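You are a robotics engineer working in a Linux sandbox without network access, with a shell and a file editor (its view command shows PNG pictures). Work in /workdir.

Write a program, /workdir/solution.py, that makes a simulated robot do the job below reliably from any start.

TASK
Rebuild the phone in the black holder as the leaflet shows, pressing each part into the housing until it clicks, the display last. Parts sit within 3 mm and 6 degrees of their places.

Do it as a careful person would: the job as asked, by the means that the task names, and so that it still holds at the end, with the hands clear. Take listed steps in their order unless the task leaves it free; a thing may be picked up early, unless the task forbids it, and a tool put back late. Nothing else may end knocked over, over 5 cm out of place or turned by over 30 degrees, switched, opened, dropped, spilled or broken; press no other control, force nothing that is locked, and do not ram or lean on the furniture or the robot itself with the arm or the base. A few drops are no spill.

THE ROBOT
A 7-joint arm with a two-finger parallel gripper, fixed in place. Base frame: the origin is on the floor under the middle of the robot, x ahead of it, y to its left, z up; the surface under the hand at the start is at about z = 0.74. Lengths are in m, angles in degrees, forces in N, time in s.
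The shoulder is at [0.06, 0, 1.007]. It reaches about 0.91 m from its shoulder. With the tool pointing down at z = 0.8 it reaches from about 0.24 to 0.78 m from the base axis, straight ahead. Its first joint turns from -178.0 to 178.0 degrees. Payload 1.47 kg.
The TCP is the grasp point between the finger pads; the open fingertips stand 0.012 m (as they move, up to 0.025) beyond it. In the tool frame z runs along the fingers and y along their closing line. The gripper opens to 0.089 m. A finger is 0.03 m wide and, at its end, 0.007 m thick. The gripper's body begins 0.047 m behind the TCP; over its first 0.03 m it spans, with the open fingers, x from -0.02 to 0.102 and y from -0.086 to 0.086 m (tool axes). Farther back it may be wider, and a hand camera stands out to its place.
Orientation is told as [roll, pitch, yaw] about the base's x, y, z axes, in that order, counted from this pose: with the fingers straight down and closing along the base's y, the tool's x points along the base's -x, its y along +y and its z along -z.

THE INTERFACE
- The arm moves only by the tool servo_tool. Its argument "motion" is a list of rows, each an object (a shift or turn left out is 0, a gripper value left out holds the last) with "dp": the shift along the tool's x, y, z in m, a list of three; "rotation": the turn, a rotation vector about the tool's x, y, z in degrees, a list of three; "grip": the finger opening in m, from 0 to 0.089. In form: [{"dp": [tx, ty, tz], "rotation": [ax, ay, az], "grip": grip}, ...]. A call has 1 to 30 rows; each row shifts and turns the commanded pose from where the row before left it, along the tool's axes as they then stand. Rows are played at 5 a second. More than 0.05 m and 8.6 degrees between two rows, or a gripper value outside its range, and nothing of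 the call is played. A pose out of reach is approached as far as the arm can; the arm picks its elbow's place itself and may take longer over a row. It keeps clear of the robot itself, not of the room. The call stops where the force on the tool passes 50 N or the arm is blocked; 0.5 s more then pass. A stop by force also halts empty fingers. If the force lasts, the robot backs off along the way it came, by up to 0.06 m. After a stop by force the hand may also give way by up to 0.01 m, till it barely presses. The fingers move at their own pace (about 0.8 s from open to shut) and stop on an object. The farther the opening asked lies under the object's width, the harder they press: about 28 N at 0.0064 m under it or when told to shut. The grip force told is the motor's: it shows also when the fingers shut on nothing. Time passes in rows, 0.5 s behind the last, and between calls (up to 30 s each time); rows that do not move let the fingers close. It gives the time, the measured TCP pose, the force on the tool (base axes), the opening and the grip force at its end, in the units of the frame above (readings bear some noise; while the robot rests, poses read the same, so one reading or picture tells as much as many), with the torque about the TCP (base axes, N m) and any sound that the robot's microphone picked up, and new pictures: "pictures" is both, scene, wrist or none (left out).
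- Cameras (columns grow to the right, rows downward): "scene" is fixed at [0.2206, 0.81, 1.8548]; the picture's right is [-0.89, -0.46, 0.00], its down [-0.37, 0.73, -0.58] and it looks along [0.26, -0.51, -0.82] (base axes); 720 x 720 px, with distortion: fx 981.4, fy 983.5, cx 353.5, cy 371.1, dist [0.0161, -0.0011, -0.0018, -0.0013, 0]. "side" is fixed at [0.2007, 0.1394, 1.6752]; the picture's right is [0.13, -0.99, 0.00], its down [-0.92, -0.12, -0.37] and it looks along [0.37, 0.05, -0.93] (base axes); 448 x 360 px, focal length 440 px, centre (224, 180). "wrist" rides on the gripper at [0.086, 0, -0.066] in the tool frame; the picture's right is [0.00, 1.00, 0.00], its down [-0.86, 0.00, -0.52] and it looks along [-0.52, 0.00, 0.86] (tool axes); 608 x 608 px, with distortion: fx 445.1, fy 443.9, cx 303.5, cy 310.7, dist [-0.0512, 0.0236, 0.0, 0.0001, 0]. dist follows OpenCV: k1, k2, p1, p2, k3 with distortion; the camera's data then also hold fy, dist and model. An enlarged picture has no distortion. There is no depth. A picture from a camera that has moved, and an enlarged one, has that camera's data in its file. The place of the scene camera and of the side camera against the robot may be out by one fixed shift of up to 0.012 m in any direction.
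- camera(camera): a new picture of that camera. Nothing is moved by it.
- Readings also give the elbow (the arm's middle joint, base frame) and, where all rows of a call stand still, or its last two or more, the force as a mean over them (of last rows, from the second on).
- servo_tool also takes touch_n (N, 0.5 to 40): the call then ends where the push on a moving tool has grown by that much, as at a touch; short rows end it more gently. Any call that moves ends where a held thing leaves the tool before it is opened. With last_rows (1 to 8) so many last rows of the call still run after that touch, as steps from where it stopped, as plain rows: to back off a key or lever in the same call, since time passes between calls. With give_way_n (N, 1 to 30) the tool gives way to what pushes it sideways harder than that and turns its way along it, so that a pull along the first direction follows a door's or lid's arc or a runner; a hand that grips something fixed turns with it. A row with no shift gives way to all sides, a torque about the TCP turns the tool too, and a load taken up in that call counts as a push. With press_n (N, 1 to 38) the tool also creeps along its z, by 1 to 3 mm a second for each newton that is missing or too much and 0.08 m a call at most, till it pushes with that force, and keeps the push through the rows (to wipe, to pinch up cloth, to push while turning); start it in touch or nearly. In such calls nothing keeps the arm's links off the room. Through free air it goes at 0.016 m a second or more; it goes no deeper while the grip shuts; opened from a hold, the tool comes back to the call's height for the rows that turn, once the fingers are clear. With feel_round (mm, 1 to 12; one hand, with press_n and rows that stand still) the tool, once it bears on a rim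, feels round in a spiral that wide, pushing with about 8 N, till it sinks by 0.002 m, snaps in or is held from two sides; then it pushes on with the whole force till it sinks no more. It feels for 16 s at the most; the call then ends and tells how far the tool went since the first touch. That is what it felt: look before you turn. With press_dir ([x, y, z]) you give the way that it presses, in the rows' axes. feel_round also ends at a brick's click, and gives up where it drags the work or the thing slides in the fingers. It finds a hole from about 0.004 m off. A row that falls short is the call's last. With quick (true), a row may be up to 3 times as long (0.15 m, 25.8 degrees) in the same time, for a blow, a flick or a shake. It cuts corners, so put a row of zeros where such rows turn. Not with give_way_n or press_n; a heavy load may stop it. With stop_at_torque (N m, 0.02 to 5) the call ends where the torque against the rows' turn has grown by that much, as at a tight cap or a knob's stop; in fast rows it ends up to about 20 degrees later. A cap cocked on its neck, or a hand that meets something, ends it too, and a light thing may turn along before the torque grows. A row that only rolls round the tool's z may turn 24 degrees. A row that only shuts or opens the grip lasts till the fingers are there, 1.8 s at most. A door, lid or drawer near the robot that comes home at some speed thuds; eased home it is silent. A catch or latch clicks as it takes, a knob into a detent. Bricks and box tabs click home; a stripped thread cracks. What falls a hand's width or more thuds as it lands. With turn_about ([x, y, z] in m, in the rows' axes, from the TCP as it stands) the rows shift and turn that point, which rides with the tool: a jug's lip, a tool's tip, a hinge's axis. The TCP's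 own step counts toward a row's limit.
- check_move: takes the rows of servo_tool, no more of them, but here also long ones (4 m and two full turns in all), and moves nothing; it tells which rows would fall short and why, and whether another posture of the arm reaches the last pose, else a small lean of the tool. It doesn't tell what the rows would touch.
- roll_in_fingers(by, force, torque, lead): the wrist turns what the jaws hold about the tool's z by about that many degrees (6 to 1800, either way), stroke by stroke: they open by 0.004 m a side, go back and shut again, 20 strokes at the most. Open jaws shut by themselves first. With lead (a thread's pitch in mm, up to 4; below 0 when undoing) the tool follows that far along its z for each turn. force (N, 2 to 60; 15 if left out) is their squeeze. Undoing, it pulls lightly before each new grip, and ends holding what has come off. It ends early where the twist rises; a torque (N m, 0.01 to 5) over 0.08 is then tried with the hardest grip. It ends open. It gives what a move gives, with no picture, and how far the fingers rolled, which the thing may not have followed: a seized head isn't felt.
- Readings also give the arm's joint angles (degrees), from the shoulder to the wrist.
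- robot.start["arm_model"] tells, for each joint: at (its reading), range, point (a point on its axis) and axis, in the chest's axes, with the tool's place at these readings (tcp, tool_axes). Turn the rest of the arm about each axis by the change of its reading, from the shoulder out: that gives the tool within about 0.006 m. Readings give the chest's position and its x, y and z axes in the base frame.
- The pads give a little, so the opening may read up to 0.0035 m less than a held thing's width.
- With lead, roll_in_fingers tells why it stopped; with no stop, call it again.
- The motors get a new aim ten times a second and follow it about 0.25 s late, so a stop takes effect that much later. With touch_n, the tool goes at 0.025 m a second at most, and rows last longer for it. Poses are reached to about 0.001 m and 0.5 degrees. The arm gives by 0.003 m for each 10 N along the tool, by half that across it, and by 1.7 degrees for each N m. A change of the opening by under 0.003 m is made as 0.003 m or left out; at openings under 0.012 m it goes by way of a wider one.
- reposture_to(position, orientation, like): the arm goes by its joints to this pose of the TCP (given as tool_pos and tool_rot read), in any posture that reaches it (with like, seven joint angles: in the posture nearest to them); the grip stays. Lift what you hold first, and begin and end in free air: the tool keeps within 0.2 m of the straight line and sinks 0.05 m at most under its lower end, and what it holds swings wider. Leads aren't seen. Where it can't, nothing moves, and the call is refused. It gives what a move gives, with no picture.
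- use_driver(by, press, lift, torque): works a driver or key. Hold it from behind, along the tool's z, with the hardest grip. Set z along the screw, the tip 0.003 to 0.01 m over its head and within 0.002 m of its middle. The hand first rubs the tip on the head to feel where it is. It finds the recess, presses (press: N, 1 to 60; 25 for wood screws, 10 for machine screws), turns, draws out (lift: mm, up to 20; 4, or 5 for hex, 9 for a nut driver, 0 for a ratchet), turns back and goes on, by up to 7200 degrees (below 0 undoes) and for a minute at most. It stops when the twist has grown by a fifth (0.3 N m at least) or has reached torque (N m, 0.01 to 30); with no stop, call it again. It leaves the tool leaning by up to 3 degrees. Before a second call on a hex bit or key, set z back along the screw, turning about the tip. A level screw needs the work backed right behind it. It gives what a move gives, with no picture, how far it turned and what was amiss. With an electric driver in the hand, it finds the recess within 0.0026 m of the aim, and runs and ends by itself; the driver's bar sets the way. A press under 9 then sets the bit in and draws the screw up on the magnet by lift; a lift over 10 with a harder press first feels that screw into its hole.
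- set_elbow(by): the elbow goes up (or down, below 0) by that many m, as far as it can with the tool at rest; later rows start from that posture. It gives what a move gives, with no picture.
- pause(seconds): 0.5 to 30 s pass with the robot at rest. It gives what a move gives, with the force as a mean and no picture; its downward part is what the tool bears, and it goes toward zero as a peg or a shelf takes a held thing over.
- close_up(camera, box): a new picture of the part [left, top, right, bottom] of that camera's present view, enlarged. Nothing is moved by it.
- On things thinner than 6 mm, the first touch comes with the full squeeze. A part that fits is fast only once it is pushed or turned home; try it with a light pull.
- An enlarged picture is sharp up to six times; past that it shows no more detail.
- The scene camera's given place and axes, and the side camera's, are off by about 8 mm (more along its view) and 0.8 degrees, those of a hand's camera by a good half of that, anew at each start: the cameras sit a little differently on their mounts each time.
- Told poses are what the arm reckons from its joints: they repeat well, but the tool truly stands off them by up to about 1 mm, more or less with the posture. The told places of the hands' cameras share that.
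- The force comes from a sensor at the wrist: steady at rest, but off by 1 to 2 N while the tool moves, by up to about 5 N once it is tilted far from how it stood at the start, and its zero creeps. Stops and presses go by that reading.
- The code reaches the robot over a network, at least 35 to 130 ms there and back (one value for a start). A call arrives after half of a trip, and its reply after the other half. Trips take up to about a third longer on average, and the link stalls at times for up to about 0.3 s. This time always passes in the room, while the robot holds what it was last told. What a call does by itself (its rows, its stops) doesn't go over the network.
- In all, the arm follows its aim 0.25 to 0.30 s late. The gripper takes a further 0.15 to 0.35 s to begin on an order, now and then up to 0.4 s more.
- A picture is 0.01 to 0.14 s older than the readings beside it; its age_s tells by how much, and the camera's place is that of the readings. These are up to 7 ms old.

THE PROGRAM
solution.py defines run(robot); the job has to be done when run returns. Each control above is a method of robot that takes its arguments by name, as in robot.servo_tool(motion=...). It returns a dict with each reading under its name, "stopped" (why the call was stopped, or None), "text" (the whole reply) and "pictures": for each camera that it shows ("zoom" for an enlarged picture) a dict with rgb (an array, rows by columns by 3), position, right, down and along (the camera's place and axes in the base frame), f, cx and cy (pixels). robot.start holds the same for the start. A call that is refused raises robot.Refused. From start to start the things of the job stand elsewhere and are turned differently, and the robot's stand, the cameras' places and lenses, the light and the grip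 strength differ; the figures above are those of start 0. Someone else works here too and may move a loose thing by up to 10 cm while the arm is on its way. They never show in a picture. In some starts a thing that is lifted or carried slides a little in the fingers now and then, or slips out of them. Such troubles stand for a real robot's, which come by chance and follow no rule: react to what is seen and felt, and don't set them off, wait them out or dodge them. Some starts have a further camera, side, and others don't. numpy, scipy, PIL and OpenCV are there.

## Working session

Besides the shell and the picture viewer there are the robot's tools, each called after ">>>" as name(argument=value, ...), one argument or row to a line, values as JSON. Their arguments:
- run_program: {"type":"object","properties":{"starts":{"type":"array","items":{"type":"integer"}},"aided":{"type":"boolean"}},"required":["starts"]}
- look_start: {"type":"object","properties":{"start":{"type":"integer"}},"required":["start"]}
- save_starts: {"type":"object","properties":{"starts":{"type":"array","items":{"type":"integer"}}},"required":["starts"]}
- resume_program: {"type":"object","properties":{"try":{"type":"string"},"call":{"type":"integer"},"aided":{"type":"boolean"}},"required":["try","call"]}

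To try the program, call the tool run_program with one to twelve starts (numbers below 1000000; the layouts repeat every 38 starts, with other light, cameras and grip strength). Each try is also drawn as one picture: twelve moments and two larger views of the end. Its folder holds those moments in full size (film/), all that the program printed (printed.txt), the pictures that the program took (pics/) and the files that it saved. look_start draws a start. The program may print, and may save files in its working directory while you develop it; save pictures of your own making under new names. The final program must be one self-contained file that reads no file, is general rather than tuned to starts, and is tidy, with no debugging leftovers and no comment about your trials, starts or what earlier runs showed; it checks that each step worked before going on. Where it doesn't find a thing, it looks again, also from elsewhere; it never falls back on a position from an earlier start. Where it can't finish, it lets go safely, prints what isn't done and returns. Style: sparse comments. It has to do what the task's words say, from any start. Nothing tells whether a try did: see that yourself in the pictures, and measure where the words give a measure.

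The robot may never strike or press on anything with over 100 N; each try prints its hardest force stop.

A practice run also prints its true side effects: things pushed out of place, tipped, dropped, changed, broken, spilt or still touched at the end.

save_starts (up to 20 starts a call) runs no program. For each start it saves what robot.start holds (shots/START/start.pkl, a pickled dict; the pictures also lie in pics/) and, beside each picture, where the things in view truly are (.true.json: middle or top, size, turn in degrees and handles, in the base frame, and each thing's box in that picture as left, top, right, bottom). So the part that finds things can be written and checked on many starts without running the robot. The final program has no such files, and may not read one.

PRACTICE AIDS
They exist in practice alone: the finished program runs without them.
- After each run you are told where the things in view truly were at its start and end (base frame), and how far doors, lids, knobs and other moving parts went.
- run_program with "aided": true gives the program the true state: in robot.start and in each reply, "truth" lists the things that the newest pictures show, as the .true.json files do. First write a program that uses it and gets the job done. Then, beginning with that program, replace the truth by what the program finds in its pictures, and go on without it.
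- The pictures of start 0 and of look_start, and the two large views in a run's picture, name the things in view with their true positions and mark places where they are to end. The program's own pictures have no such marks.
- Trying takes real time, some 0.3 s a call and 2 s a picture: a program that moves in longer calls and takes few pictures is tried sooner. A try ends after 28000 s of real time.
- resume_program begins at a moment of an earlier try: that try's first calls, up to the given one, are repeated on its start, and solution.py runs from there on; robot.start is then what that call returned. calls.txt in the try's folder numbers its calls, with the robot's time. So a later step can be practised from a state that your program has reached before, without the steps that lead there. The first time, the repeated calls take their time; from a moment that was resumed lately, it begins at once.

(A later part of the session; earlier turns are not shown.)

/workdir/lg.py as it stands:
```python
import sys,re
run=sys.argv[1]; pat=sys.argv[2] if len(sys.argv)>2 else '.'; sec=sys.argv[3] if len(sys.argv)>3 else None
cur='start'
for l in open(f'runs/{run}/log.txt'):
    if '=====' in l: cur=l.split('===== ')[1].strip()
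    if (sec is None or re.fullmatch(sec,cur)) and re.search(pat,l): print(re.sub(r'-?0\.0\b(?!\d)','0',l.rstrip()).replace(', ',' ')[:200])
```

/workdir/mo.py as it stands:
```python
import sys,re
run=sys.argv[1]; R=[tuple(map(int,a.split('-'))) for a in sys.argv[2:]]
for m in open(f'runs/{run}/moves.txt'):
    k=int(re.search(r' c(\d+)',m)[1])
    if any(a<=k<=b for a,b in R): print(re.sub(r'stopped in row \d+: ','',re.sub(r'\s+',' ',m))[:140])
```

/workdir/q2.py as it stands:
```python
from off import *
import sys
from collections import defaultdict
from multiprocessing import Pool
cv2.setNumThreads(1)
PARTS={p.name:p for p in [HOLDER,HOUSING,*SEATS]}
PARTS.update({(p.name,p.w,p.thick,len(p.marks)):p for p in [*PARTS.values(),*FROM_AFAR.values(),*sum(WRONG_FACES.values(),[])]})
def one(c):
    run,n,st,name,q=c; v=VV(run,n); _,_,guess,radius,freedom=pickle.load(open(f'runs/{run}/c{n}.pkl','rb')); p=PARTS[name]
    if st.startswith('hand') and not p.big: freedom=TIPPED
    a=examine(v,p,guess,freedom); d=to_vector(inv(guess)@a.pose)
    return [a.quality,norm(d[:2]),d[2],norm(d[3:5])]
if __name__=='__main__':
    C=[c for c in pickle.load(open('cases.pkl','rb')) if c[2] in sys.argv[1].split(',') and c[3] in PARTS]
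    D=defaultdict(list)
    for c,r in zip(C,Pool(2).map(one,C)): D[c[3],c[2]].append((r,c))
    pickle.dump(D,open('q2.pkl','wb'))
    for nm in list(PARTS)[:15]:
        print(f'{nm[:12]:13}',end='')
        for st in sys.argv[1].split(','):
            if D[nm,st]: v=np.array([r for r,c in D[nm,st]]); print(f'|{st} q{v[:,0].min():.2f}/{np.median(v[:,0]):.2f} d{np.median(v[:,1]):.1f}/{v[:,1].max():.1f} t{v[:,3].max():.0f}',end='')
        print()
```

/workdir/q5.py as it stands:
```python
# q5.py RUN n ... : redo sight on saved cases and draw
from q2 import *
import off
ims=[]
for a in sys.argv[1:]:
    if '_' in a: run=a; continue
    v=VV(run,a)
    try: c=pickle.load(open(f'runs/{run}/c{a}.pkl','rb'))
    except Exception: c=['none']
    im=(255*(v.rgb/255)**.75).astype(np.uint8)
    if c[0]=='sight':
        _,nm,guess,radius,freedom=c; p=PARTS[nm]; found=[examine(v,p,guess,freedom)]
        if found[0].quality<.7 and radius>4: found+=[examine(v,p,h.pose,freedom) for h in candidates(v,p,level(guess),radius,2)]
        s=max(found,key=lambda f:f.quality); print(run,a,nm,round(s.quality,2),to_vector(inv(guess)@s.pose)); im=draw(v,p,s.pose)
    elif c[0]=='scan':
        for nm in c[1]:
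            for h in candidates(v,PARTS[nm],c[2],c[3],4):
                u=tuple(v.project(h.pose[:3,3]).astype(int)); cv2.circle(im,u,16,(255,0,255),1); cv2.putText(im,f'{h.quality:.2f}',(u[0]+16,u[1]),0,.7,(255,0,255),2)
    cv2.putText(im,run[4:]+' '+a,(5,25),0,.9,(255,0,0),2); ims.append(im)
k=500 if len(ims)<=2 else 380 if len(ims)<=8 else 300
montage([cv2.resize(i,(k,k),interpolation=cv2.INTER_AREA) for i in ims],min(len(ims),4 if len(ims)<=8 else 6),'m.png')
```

View /workdir/m.png

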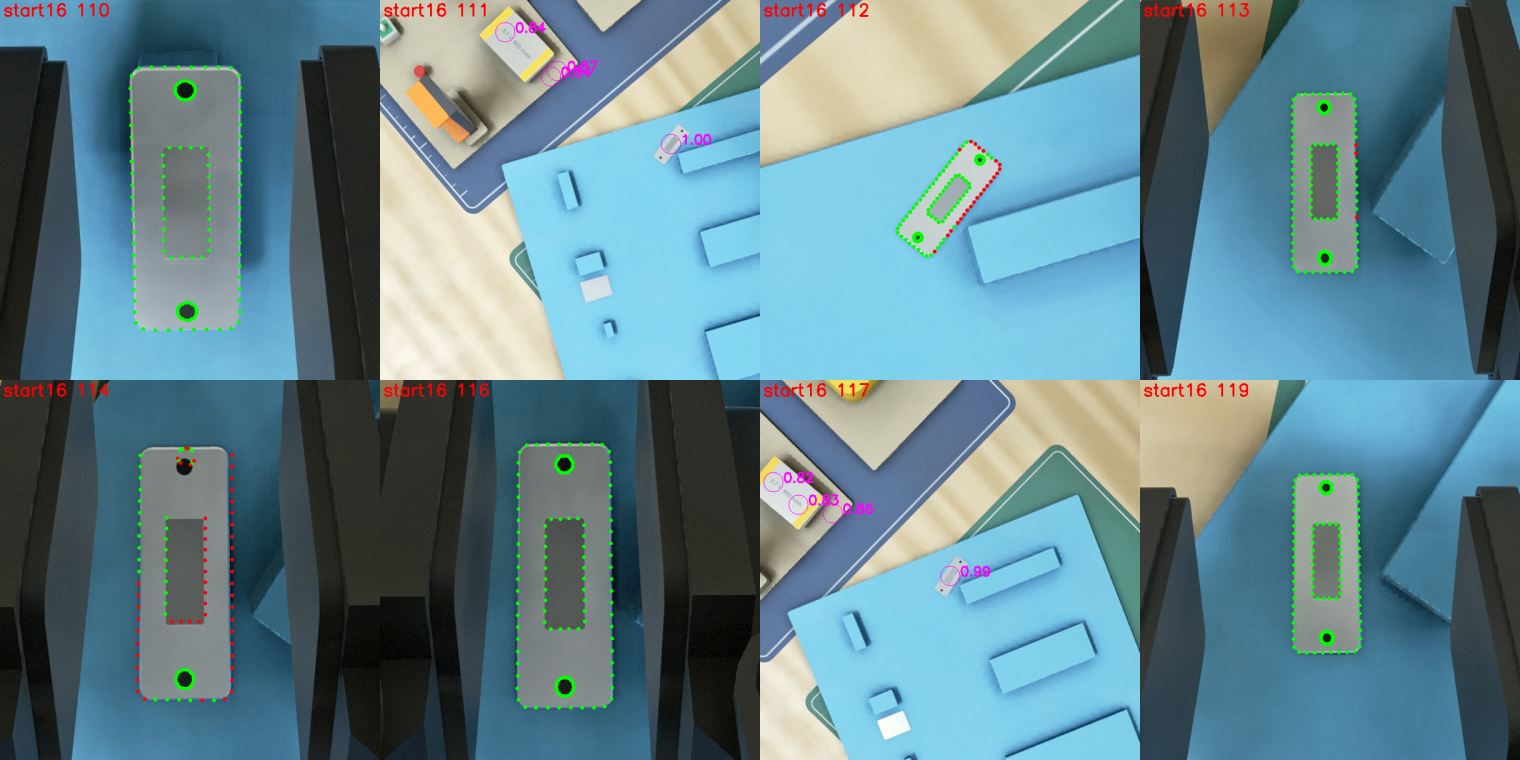

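```bash
cd /workdir && python lg.py 032_start4 'p(4[6-9]|50|6[5-9]|70)\]' | cut -c1-150; echo; python lg.py 032_start29 'p(7[4-9])\]' | cut -c1-150; echo;  python lg.py 032_start5 'p(10[2-4])\]' | cut -c1-150; python q5.py 032_start4 66 68 69 70 032_start29 75 77 78 79 >/dev/null
```

```text
[180 c137 p46] phone [-0.32 0.01 0.03 0 0 0.18] 0.99 0.41
[180 c138 p47] sight battery [[0.9 [0.15 -0.35 -0.57 -0.33 -0.21 -0.02]]]
[180 c138 p47] over [0.15 0.11 6.84 -0.33 -0.37 -0.26]
[182 c140 p48] sight battery [[0.87 [0 0.18 0.03 -0.17 -0.05 0.12]]]
[182 c140 p48] over [0.1 0.19 5.78 -0.26 -0.01 -0.16]
[184 c141 p48] put [-0.3 -0.21 1.68 -0.26 -0.01 -0.16]
[187 c144 p49] sight battery [[0.75 [-0.93 -0.35 1.41 2.61 4.8 -0.45]]]
[187 c144 p49] TROUBLE misplaced
[187 c144 p49] plan battery [11.64 [180 0 0 1 10]] [611.84 202.38 758.46 5.83 1.72 -90.41]
[192 c148 p50] sight battery [[0.77 [0.22 -0.16 -0.74 -1.05 -10.62 1.82]]]
[192 c148 p50] plan battery [17.24 [180 0 12 1 10]] [611.72 202.23 757.7 -3.34 -5.83 -88.77]
[285 c223 p65] sight selfie camera [[0.86 [-0.23 -0.02 0 0 0 0.27]]]
[285 c223 p65] over [-0.44 0.27 6.5 0.3 0.1 0.4]
[290 c227 p66] sight selfie camera [[0.45 [0.3 -0.02 0 0 0 0.19]]]
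[290 c227 p66] over [0.49 -0.23 6.6 0.1 -0.2 -0.1]
[298 c234 p67] sight selfie camera [[0.49 [-5.05 -0.18 0 0 0 -0.37]]]
[298 c234 p67] over [-5.14 -0.13 6.4 -0.2 0 -0.1]
[305 c240 p68] sight selfie camera [[0.21 [2.15 0.27 0 0 0 -0.5]]]
[305 c240 p68] over [-0.17 -0.02 6.52 0 0.3 -0.1]
[307 c241 p68] put [0.13 -0.21 4.02 0 0.3 -0.2]
[310 c244 p69] sight selfie camera [[0.47 [-1.3 -0.75 0 0 0 0.09]] [0.07 [-8.54 4.47 0 0 0 -40.9]] [0.14 [-8.71 -6.51 0 0 0 -46.11]]]
[315 c247 p69] felt 3.21
[323 c254 p69] push [0.34 1.21 1.5 -1.15 0.1 0.04] [-7.66 -2.54 26.15] False
[326 c256 p69] TROUBLE misplaced

[385 c294 p74] sight vibration motor [[0.24 [0.32 -1.06 0 0 0 0]]]
[390 c298 p75] phone [-0.19 -0.01 0.55 0 0 0.22] 0.92 0.36
[390 c299 p76] sight vibration motor [[0.34 [3.04 -0.45 0 0 0 0]]]
[390 c299 p76] over [2.59 -0.44 8.94 0 0.1 -0.36]
[395 c303 p77] sight vibration motor [[0.34 [-0.09 -0.25 0 0 0 0]]]
[395 c303 p77] over [-0.04 -0.06 7.44 0 0.2 -0.06]
[397 c304 p77] put [-0.14 -0.06 3.24 0 0.2 -0.06]
[400 c307 p78] sight vibration motor [[0.28 [0.54 -0.53 0 0 0 0]] [0.34 [0.4 1.28 0 0 0 0]] [0.21 [-6.18 -5.81 0 0 0 0]]]
[405 c310 p78] felt 2.81
[412 c316 p78] push [-0.34 1.22 0.7 -0.7 0.4 0.02] [-6.27 -2.34 26.59] False
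[414 c318 p78] TROUBLE misplaced

[571 c429 p102] sight shield can [[0.89 [-0.15 -0.36 0.15 -3.2 0.47 -0.16]]]
[571 c429 p102] over [-0.08 -0.2 6.52 -0.1 -0.1 0.09]
[573 c430 p102] put [-0.08 0 4.12 -0.1 -0.1 0.09]
[576 c433 p103] sight shield can [[1.0 [0.01 1.9 0 0 0 0.88]]]
[581 c436 p103] felt 1.36
[589 c442 p103] push [0.43 -0.34 1.7 0.3 0.57 0.03] [-1.46 8.33 27.81] False
[591 c444 p103] TROUBLE misplaced
[591 c444 p103] plan shield can [10.12 [180 0 6 1 10]] [172.03 -556.84 759.24 0 0 -178.96]
[597 c448 p104] sight shield can [[1.0 [0.56 0.06 -1.22 0 0 0.04]]]
[597 c448 p104] plan shield can [26.12 [180 0 42 1 10]] [171.43 -556.91 757.94 0 0 -178.91]
```

View /workdir/m.png

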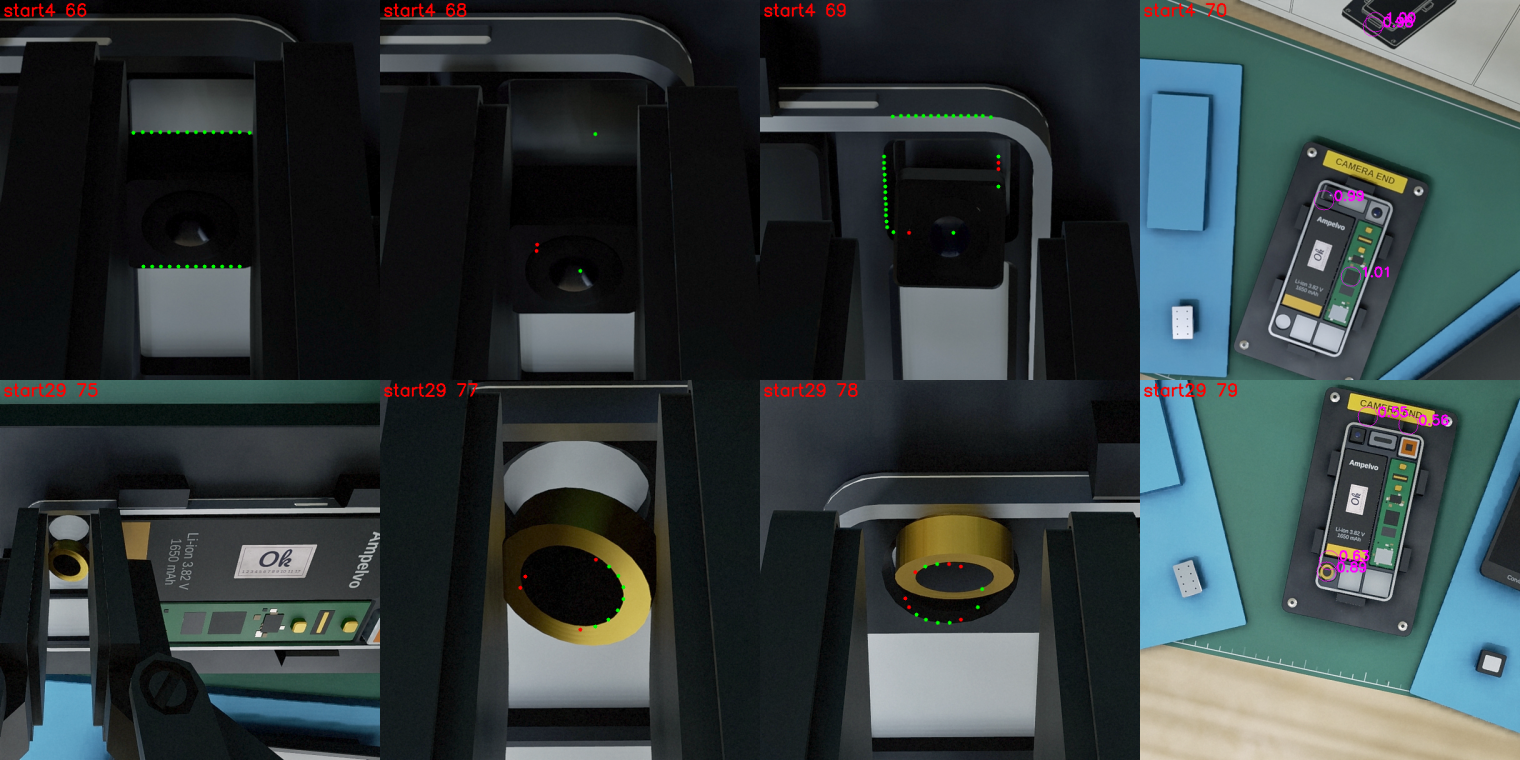

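```bash
cd /workdir && python lg.py 039_start16 . "motor bracket" | sed -n 31,62p | cut -c1-150; python mo.py 039_start16 566-572 | cut -c1-130; cat runs/032*/log.txt runs/039*/log.txt | grep "] phone" | awk '{print $(NF-1), $NF}' | sort -n | head -14 | tr '\n' ';'; python lg.py 039_start20 'plan|TROUBLE|shove|depth|found' housing | cut -c1-150
```

```text
[719 c540 p119] TROUBLE the hand did not get where it was going
[722 c542 p119] plan motor bracket [93.7 [180 12.0 42 1 5]] [633.53 568.73 745.24 0 0 -169.2]
[730 c546 p120] sight motor bracket [[0.99 [-0.83 -0.78 0.25 0 0 -0.07]]]
[732 c548 p120] touch 6.8 7.1
[733 c549 p120] plan motor bracket [35.3 [180 12.0 42 1 10]] [635.25 569.72 752.29 0 0 -169.27]
[738 c553 p121] sight motor bracket [[0.37 [0.33 -0.1 0 0 0 -0.58]]]
[743 c556 p121] depth 4.14 3.09 [1.49 1.27 -0.41]
[746 c558 p121] TROUBLE the motor bracket slipped out
[754 c565 p123] sight motor bracket [[0.98 [-0.74 -0.36 -8.41 0 0 1.0]]]
[754 c565 p123] found motor bracket 0.8 [633.19 569.24 743.88 0 0 -169.31]
[754 c565 p123] plan motor bracket [174.62 [180 12.0 42 1 5]] [633.19 569.24 743.88 0 0 -169.31]
[761 c568 p124] sight motor bracket [[0.99 [-1.06 -0.34 1.64 0 0 0.06]]]
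[767 c570 p124] touch -0.37 -7.14
[768 c571 p124] TROUBLE the motor bracket is not where it was seen
[776 c578 p126] sight motor bracket [[0.99 [-0.58 -0.35 -7.91 0 0 0.92]]]
[776 c578 p126] found motor bracket 0.8 [633.17 569.38 744.38 0 0 -169.38]
[776 c578 p126] plan motor bracket [186.98 [180 -12.0 48 1 5]] [633.17 569.38 744.38 0 0 -169.38]
[784 c582 p127] sight motor bracket [[1.0 [-0.98 0.12 0.61 0 0 0.17]]]
[790 c584 p127] touch -0.05 -7.35
[791 c585 p127] TROUBLE the motor bracket is not where it was seen
[800 c592 p129] sight motor bracket [[0.96 [-0.65 -0.4 -8.11 0 0 1.03]]]
[800 c592 p129] found motor bracket 0.8 [633.2 569.34 744.18 0 0 -169.27]
[800 c592 p129] plan motor bracket [216.44 [180 12.0 42 1 5]] [633.2 569.34 744.18 0 0 -169.27]
[808 c595 p130] sight motor bracket [[0.98 [-1.03 -0.09 1.14 0 0 0.07]]]
[813 c597 p130] touch -0.17 -7.14
[814 c598 p130] TROUBLE the motor bracket is not where it was seen
[822 c605 p132] sight motor bracket [[0.96 [-0.47 -0.12 -8.05 0 0 1.0]]]
[822 c605 p132] found motor bracket 0.8 [633.6 569.49 744.23 0 0 -169.31]
[822 c605 p132] plan motor bracket [246.07 [270 -2.0 60 1 10]] [633.6 569.49 744.23 0 0 -169.31]
[830 c609 p133] sight motor bracket [[0.89 [-0.4 0.18 0.69 0 0 0.1]]]
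[836 c611 p133] touch 2.32 -5.05
[837 c612 p133] TROUBLE the motor bracket is not where it was seen
[759.0 c566] [639.5 571.4 802.3] tip 775.03 tw -34 F [ 1.9 0.4 -1.3] g 37.6 0.0 [ 56 67 -16 56 -28 28 65] 
[761.0 c567] [639.6 571. 797.4] tip 770.15 tw -34 F [ 1.77 0.38 -1.2 ] g 37.3 0.2 [ 56 67 -16 56 -28 28 65] 
[762.5 c569] [640.4 570.1 788. ] tip 760.75 tw -34 F [ 1.75 0.44 -1.38] g 0.0 19.9 [ 56 68 -16 56 -28 28 66] 
[766.8 c570] [641.1 570.9 773.2] tip 745.95 tw -34 F [ 1.8 0.4 -0.9] g 0.0 22.0 [ 56 70 -16 54 -28 27 66] the force on the tool ch
[767.7 c571] [639.8 570.6 779. ] tip 751.75 tw -34 F [ 1.6 0.3 -1. ] g 0.0 19.7 [ 56 69 -16 55 -28 27 66] 
[768.7 c572] [641.2 570.9 793.8] tip 766.54 tw -34 F [ 1.7 0.6 -0.8] g 0.0 20.1 [ 56 68 -16 56 -28 28 65] 
0.11 0.48;0.19 0.45;0.21 0.62;0.73 0.5;0.74 0.34;0.76 0.43;0.79 0.3;0.8 0.46;0.81 0.35;0.81 0.6;0.82 0.27;0.82 0.34;0.82 0.39;0.82 0.39;[92 c67 p28] plan housing [0.09 [90 0 0 1 10]] [666.52 330.84 752.56 0 0 -87.4]
[98 c71 p29] plan housing [0.09 [90 0 0 1 10]] [667.58 330.05 753.31 0 0 -87.51]
[105 c77 p30] depth 3.99 2.09 [0.07 -0.31 -0.02]
[113 c83 p31] TROUBLE the housing slipped out
[120 c90 p33] found housing 5.2 [642.95 275.44 745.85 0 0 -91.04]
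[120 c90 p33] plan housing [336.55 [90 0 18 1 10]] [642.95 275.44 745.85 0 0 -91.04]
[125 c93 p34] plan housing [500.45 [90 0 24 0 10]] [642.91 275.0 744.32 4.73 4.76 -90.99]
[125 c93 p34] shove housing [642.91 275.0 744.32 4.73 4.76 -90.99] [[26.23 [0.56 -81.99 25.36] [-0.01 80 0.1]]]
[138 c98 p34] shoved [47.78 -0.89 -0.08] [79.99 -1.5 0] None
[138 c99 p34] TROUBLE the housing had to be pushed into the open
[141 c101 p34] plan housing [240.69 [90 18.0 18 1 10]] [690.69 274.11 744.32 4.73 4.76 -90.99]
[149 c106 p35] plan housing [245.52 [90 18.0 18 1 10]] [687.83 272.42 744.01 4.74 4.75 -90.8]
[149 c106 p35] shove housing [687.83 272.42 744.01 4.74 4.75 -90.8] [[15.88 [0.55 -81.99 24.83] [-10.34 48.91 -1.04]]]
[162 c111 p35] shoved [46.56 9.26 -0.24] [49.06 9.64 0] None
[163 c112 p35] TROUBLE the housing had to be pushed into the open
[165 c114 p35] plan housing [25.05 [90 0 18 1 10]] [734.39 281.68 744.01 4.74 4.75 -90.8]
[175 c119 p36] plan housing [26.91 [90 9.0 18 1 10]] [731.56 273.79 744.15 4.31 4.46 -91.78]
[192 c129 p37] depth 4.58 2.58 [0.09 -0.37 0.49]
[198 c134 p38] TROUBLE the housing slipped out
[204 c140 p40] found housing 5.2 [729.63 276.83 747.63 7.13 8.65 -96.57]
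[204 c140 p40] plan housing [10.36 [270 0 0 1 10]] [729.63 276.83 747.63 7.13 8.65 -96.57]
[213 c144 p41] plan housing [10.4 [270 0 0 1 10]] [730.3 275.98 747.43 7.12 8.66 -96.63]
[221 c150 p42] depth 4.12 2.22 [-0.16 -0.67 0.17]
```

```bash
cd /workdir && wc -l src/*.py && cat src/a_geom.py src/b_parts.py
```

```text
   86 src/a_geom.py
  139 src/b_parts.py
  248 src/c_view.py
  169 src/d_hand.py
  380 src/e_bench.py
  481 src/f_job.py
 1503 total
"""Rebuilds the phone in its holder. Lengths are in mm, angles in degrees, poses are 4x4 matrices."""
import copy
import itertools
from collections import namedtuple

import cv2
import numpy as np
from scipy.optimize import least_squares
from scipy.spatial.transform import Rotation


class Trouble(Exception):
    """A step did not work."""


class Lost(Trouble):
    """A search of the whole bench found nothing."""


# ---------------------------------------------------------------- geometry

def shift(x=0.0, y=0.0, z=0.0):
    pose = np.eye(4)
    pose[:3, 3] = x, y, z
    return pose


def turn(x=0.0, y=0.0, z=0.0):
    pose = np.eye(4)
    pose[:3, :3] = cv2.Rodrigues(np.radians([x, y, z], dtype=float))[0]
    return pose


def from_vector(v):
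    return shift(*v[:3]) @ turn(*v[3:6])


def to_vector(pose):
    return np.r_[pose[:3, 3], Rotation.from_matrix(pose[:3, :3]).as_rotvec(degrees=True)]


def inv(pose):
    out = np.eye(4)
    out[:3, :3] = pose[:3, :3].T
    out[:3, 3] = -pose[:3, 3] @ pose[:3, :3]
    return out


def apply(pose, points):
    return np.asarray(points, float) @ pose[:3, :3].T + pose[:3, 3]


def norm(v):
    return np.linalg.norm(v, axis=-1)


def wrap(angle, period=360.0):
    return (angle + period / 2) % period - period / 2


def heading(v):
    return np.degrees(np.arctan2(v[1], v[0]))


def yaw_of(pose):
    return heading(pose[:2, 0])


def tilt_of(pose):
    return np.degrees(np.arccos(min(1.0, abs(pose[2, 2]))))


def lying(x, y, z, yaw):
    return shift(x, y, z) @ turn(z=yaw)


def gap(a, b):
    """Distance and angle between two poses."""
    v = to_vector(inv(a) @ b)
    return norm(v[:3]), norm(v[3:])


def lattice(*axes):
    return np.stack(np.meshgrid(*axes, indexing="ij"), -1).reshape(-1, len(axes)).astype(float)


# ---------------------------------------------------------------- the parts

COLOURS = {
    "black": (30, 30, 32), "grey": (95, 95, 105), "silver": (160, 160, 162), "gold": (190, 150, 35),
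    "orange": (175, 85, 15), "green": (15, 85, 40), "navy": (25, 55, 135), "red": (190, 35, 30),
    "lens": (35, 45, 95),
}
# Hue, its spread and the least saturation.
HUES = {"gold": (48, 12, 0.5), "orange": (27, 11, 0.5), "green": (145, 20, 0.55), "navy": (230, 11, 0.45),
        "red": (2, 12, 0.5), "blue": (203, 11, 0.36), "lens": (230, 14, 0.36)}

# A rounded rectangle on a part's top at height z; a pocket also has the height of its rim.
Mark = namedtuple("Mark", "colour x y w h r z rim", defaults=(None,))


def outline(x, y, w, h, r, step):
    """Points and outward normals along a rounded rectangle."""
    points, normals = [], []
    for k in range(4):
        n = np.array([np.cos(k * np.pi / 2), np.sin(k * np.pi / 2)]).round()
        t = np.array([-n[1], n[0]])
        out, half = abs(n) @ [w / 2, h / 2], abs(t) @ [w / 2, h / 2] - r
        count = int(round(2 * half / step))
        for s in (np.arange(count) + 0.5) / max(count, 1) * 2 - 1:
            points.append(n * out + t * half * s)
            normals.append(n)
        count = int(round(r * np.pi / 2 / step))
        for a in (np.arange(count) + 0.5) / max(count, 1) * np.pi / 2:
            normals.append(n * np.cos(a) + t * np.sin(a))
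            points.append(n * (out - r) + t * half + r * normals[-1])
    return np.array(points) + [x, y], np.array(normals)


def outside_by(points, x, y, w, h, r):
    """Signed distance of points from a rounded rectangle."""
    q = abs(points[..., :2] - [x, y]) - [w / 2 - r, h / 2 - r]
    return norm(np.maximum(q, 0)) + np.minimum(q.max(-1), 0) - r


class Part:
    """A part's look. Its frame lies in the middle of its underside, y toward the phone's camera end."""

    def __init__(self, name, size, colour, marks, period=360, use_outline=False, overturned=False):
        self.name, self.colour, self.period, self.overturned = name, colour, period, overturned
        self.w, self.h, self.thick, self.r = size
        self.marks = [Mark(*m) for m in marks]
        self.radius = np.hypot(self.w, self.h) / 2
        self.big, self.thin = self.h > 60, self.thick < 3
        rows = []
        for i, m in enumerate(self.marks):
            points, normals = outline(*m[1:6], min((m.w + m.h) / 14, 2.0))
            under = [u.colour for u in self.marks[:i] if outside_by(np.array(m[1:3]), *u[1:6]) < 0]
            contrast = np.subtract(COLOURS[(under or [colour])[-1]], COLOURS[m.colour]) + 1
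            rows += [[*p, *n, m.rim or m.z, m.z, *contrast / norm(contrast), i] for p, n in zip(points, normals)]
        if use_outline:
            points, normals = outline(0, 0, self.w, self.h, self.r, min((self.w + self.h) / 30, 3.0))
            rows += [[*p, *n, 0.4, self.thick - (0.4 if self.big else 0.12), 0, 0, 0, -1] for p, n in zip(points, normals)]
        # x, y, normal, height seen from outside and from inside, colour step going out, mark number
        self.edges = np.array(rows)

    def __repr__(self):
        return self.name

    def corners(self, pose, margin=0.0):
        x, y = self.w / 2 + margin, self.h / 2 + margin
        return apply(pose, lattice([-x, x], [-y, y], [0, self.thick]))


HOLDER = Part("holder", (103.3, 175.2, 14.4, 5.8), "black", [
    ("gold", 0, 80, 66.2, 12.2, 0.6, 14),
    *[("silver", x, y, 7.2, 7.2, 3.6, 15.1) for x in (-44, 44) for y in (-80, 80)],
    *[("black", x, y, 2.4, 2.4, 1.2, 16) for x in (-44, 44) for y in (-80, 80)]], use_outline=True)
HOUSING = Part("housing", (60, 128, 5.2, 6), "black", [
    ("silver", 0, 0, 60, 128, 6.1, 5.2), ("black", 0, 0, 56.6, 124.6, 4.4, 5.2),
    ("silver", -11.3, 2.5, 32.66, 82.66, 0.6, 1.2, 3.1), ("silver", 17.7, 2.5, 19.66, 82.66, 0.6, 1.2, 3.1),
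    ("silver", -20.5, 55, 10.66, 10.66, 0.6, 1.2, 3.1), ("silver", -1, 55, 20.66, 10.66, 0.6, 1.2, 3.1),
    ("silver", 19.5, 53.5, 14.66, 14.66, 0.6, 1.2, 3.1), ("silver", -21, -51.5, 11.6, 11.6, 5.8, 1.2, 3.1),
    ("silver", -4, -51.5, 16.66, 18.66, 0.6, 1.2, 3.1), ("silver", 17, -51.5, 20.66, 18.66, 0.6, 1.2, 3.1),
    ("black", 19.5, 53.5, 8.9, 8.9, 4.45, 1.2)])
BOARD = Part("main board", (19, 82, 2.4, 1), "green", [
    ("silver", 0, -33, 13, 11, 0.4, 2.6), ("black", 0, -14, 11, 7, 0.3, 2.5), ("black", 0, -3, 11, 11, 0.3, 2.5),
    ("black", 0, 11.5, 9, 6, 0.3, 2.5), ("black", 0, 28, 12, 5, 0.3, 2.45), ("gold", 0, 28, 10, 1.5, 0.3, 2.45),
    ("gold", 0, 19.75, 5, 4, 1.4, 4.2), ("gold", 0, 36.25, 5, 4, 1.4, 4.2)], use_outline=True)
BATTERY = Part("battery", (32, 82, 4.6, 1.5), "black", [
    ("gold", 0, -36, 30, 8, 0.4, 4.65), ("silver", 0, 5, 13.1, 21.1, 0.4, 4.65)], use_outline=True)
SELFIE = Part("selfie camera", (10, 10, 4.6, 1), "black", [], 90, use_outline=True)
EARPIECE = Part("earpiece", (20, 10, 4.6, 1.5), "grey", [("black", 0, 0, 14, 3.5, 1.7, 4.7)], 180)
CAMERA = Part("main camera", (14, 14, 4.8, 1.5), "silver", [
    ("orange", 0, 0, 11, 11, 0.3, 4.9), ("black", 0, 0, 5, 5, 0.3, 4.9)], 90)
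MOTOR = Part("vibration motor", (11, 11, 4.2, 5.5), "gold", [("black", 0, 0, 7.3, 7.3, 3.65, 4.3)], 0)
CHARGER = Part("charging module", (16, 18, 4.2, 1), "navy", [
    ("gold", 0, 5.5, 10, 2, 0.3, 4.3), ("silver", 0, -5.2, 8.4, 7.6, 0.8, 4.3)])
SPEAKER = Part("loudspeaker", (20, 18, 4.6, 1.8), "black", [("silver", 0, 0, 13, 11, 1.8, 4.7)], 180)
LINK = Part("display link", (15, 9, 2, 0.8), "orange", [("gold", 0, 0, 11, 5, 0.3, 2.1)], 180)
SHIELD = Part("shield can", (16, 26, 2.6, 1), "silver", [
    ("black", x, y, 1.2, 1.2, 0.6, 2.7) for x in (-4, 4) for y in (-9, -3, 3, 9)], 180)
BRACKET = Part("motor bracket", (32, 12, 0.8, 1.6), "silver", [
    ("silver", 0, 0, 13.4, 5.05, 0.2, 0.85), *[("black", x, 0, 2.2, 2.2, 1.1, 0.9) for x in (-13.5, 13.5)]], 180, use_outline=True)
COVER = Part("link cover", (17, 23, 0.8, 1.6), "silver", [
    ("silver", 0, 0, 7.15, 9.7, 0.2, 0.85), *[("black", 0, y, 2.2, 2.2, 1.1, 0.9) for y in (-9, 9)]], 180, use_outline=True)
DISPLAY = Part("display", (60, 128.4, 4.6, 7), "black", [
    ("black", 0, 0.15, 54, 104, 0.4, 4.65), ("red", 24.55, 57.85, 8.05, 9.15, 0.4, 4.7),
    ("silver", 0, 56.4, 12, 1.8, 0.9, 4.7)], use_outline=True)
# The lens shows its colour only while the fingers don't shade it.
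FROM_AFAR = {SELFIE: Part(SELFIE.name, (10, 10, 4.6, 1), "black", [("lens", 0, 0, 3.8, 3.8, 1.9, 4.9)], 90, use_outline=True)}

# The leaflet's order, with each part's place in the housing.
SEATS = {
    BOARD: (17.7, 2.5, 1.2), BATTERY: (-11.3, 2.5, 1.2),
    SELFIE: (-20.5, 55, 1.2), EARPIECE: (-1, 55, 1.2), CAMERA: (19.5, 53.5, 1.2),
    MOTOR: (-21, -51.5, 1.2), CHARGER: (-4, -51.5, 1.2), SPEAKER: (17, -51.5, 1.2),
    LINK: (17.7, 30.5, 3.6), SHIELD: (17.7, -5.5, 3.6),
    BRACKET: (-11, -51.5, 5.4), COVER: (17.7, 30.5, 5.6),
    DISPLAY: (0, 0, 5.2),
}


def wrong_faces(part):
    """The plain looks of a narrow part that lies upside down or stands on an edge."""
    sizes = [(part.w, part.h, part.thick, part.r)] * (part.w < 40)
    sizes += [(a, part.thick, b, 0.4) for a, b in {(part.w, part.h), (part.h, part.w)} if not (part.thin or part.big)]
    return [Part(f"overturned {part}", size, part.colour, [], 180 * (size[3] < size[0] / 2), use_outline=True, overturned=True)
            for size in sizes]


WRONG_FACES = {part: wrong_faces(part) for part in [HOUSING, *SEATS]}


def assembly(parts):
    """The look of the housing with these parts in it."""
    whole = copy.copy(HOUSING)
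    for part in parts:
        x, y, z = SEATS[part]
        bare = outside_by(whole.edges, x, y, part.w, part.h, part.r) > 1.2
        marks = part.edges[part.edges[:, 9] >= 0] + [x, y, 0, 0, z, z, 0, 0, 0, 0]
        whole.edges = np.r_[whole.edges[bare], marks]
    return whole
```

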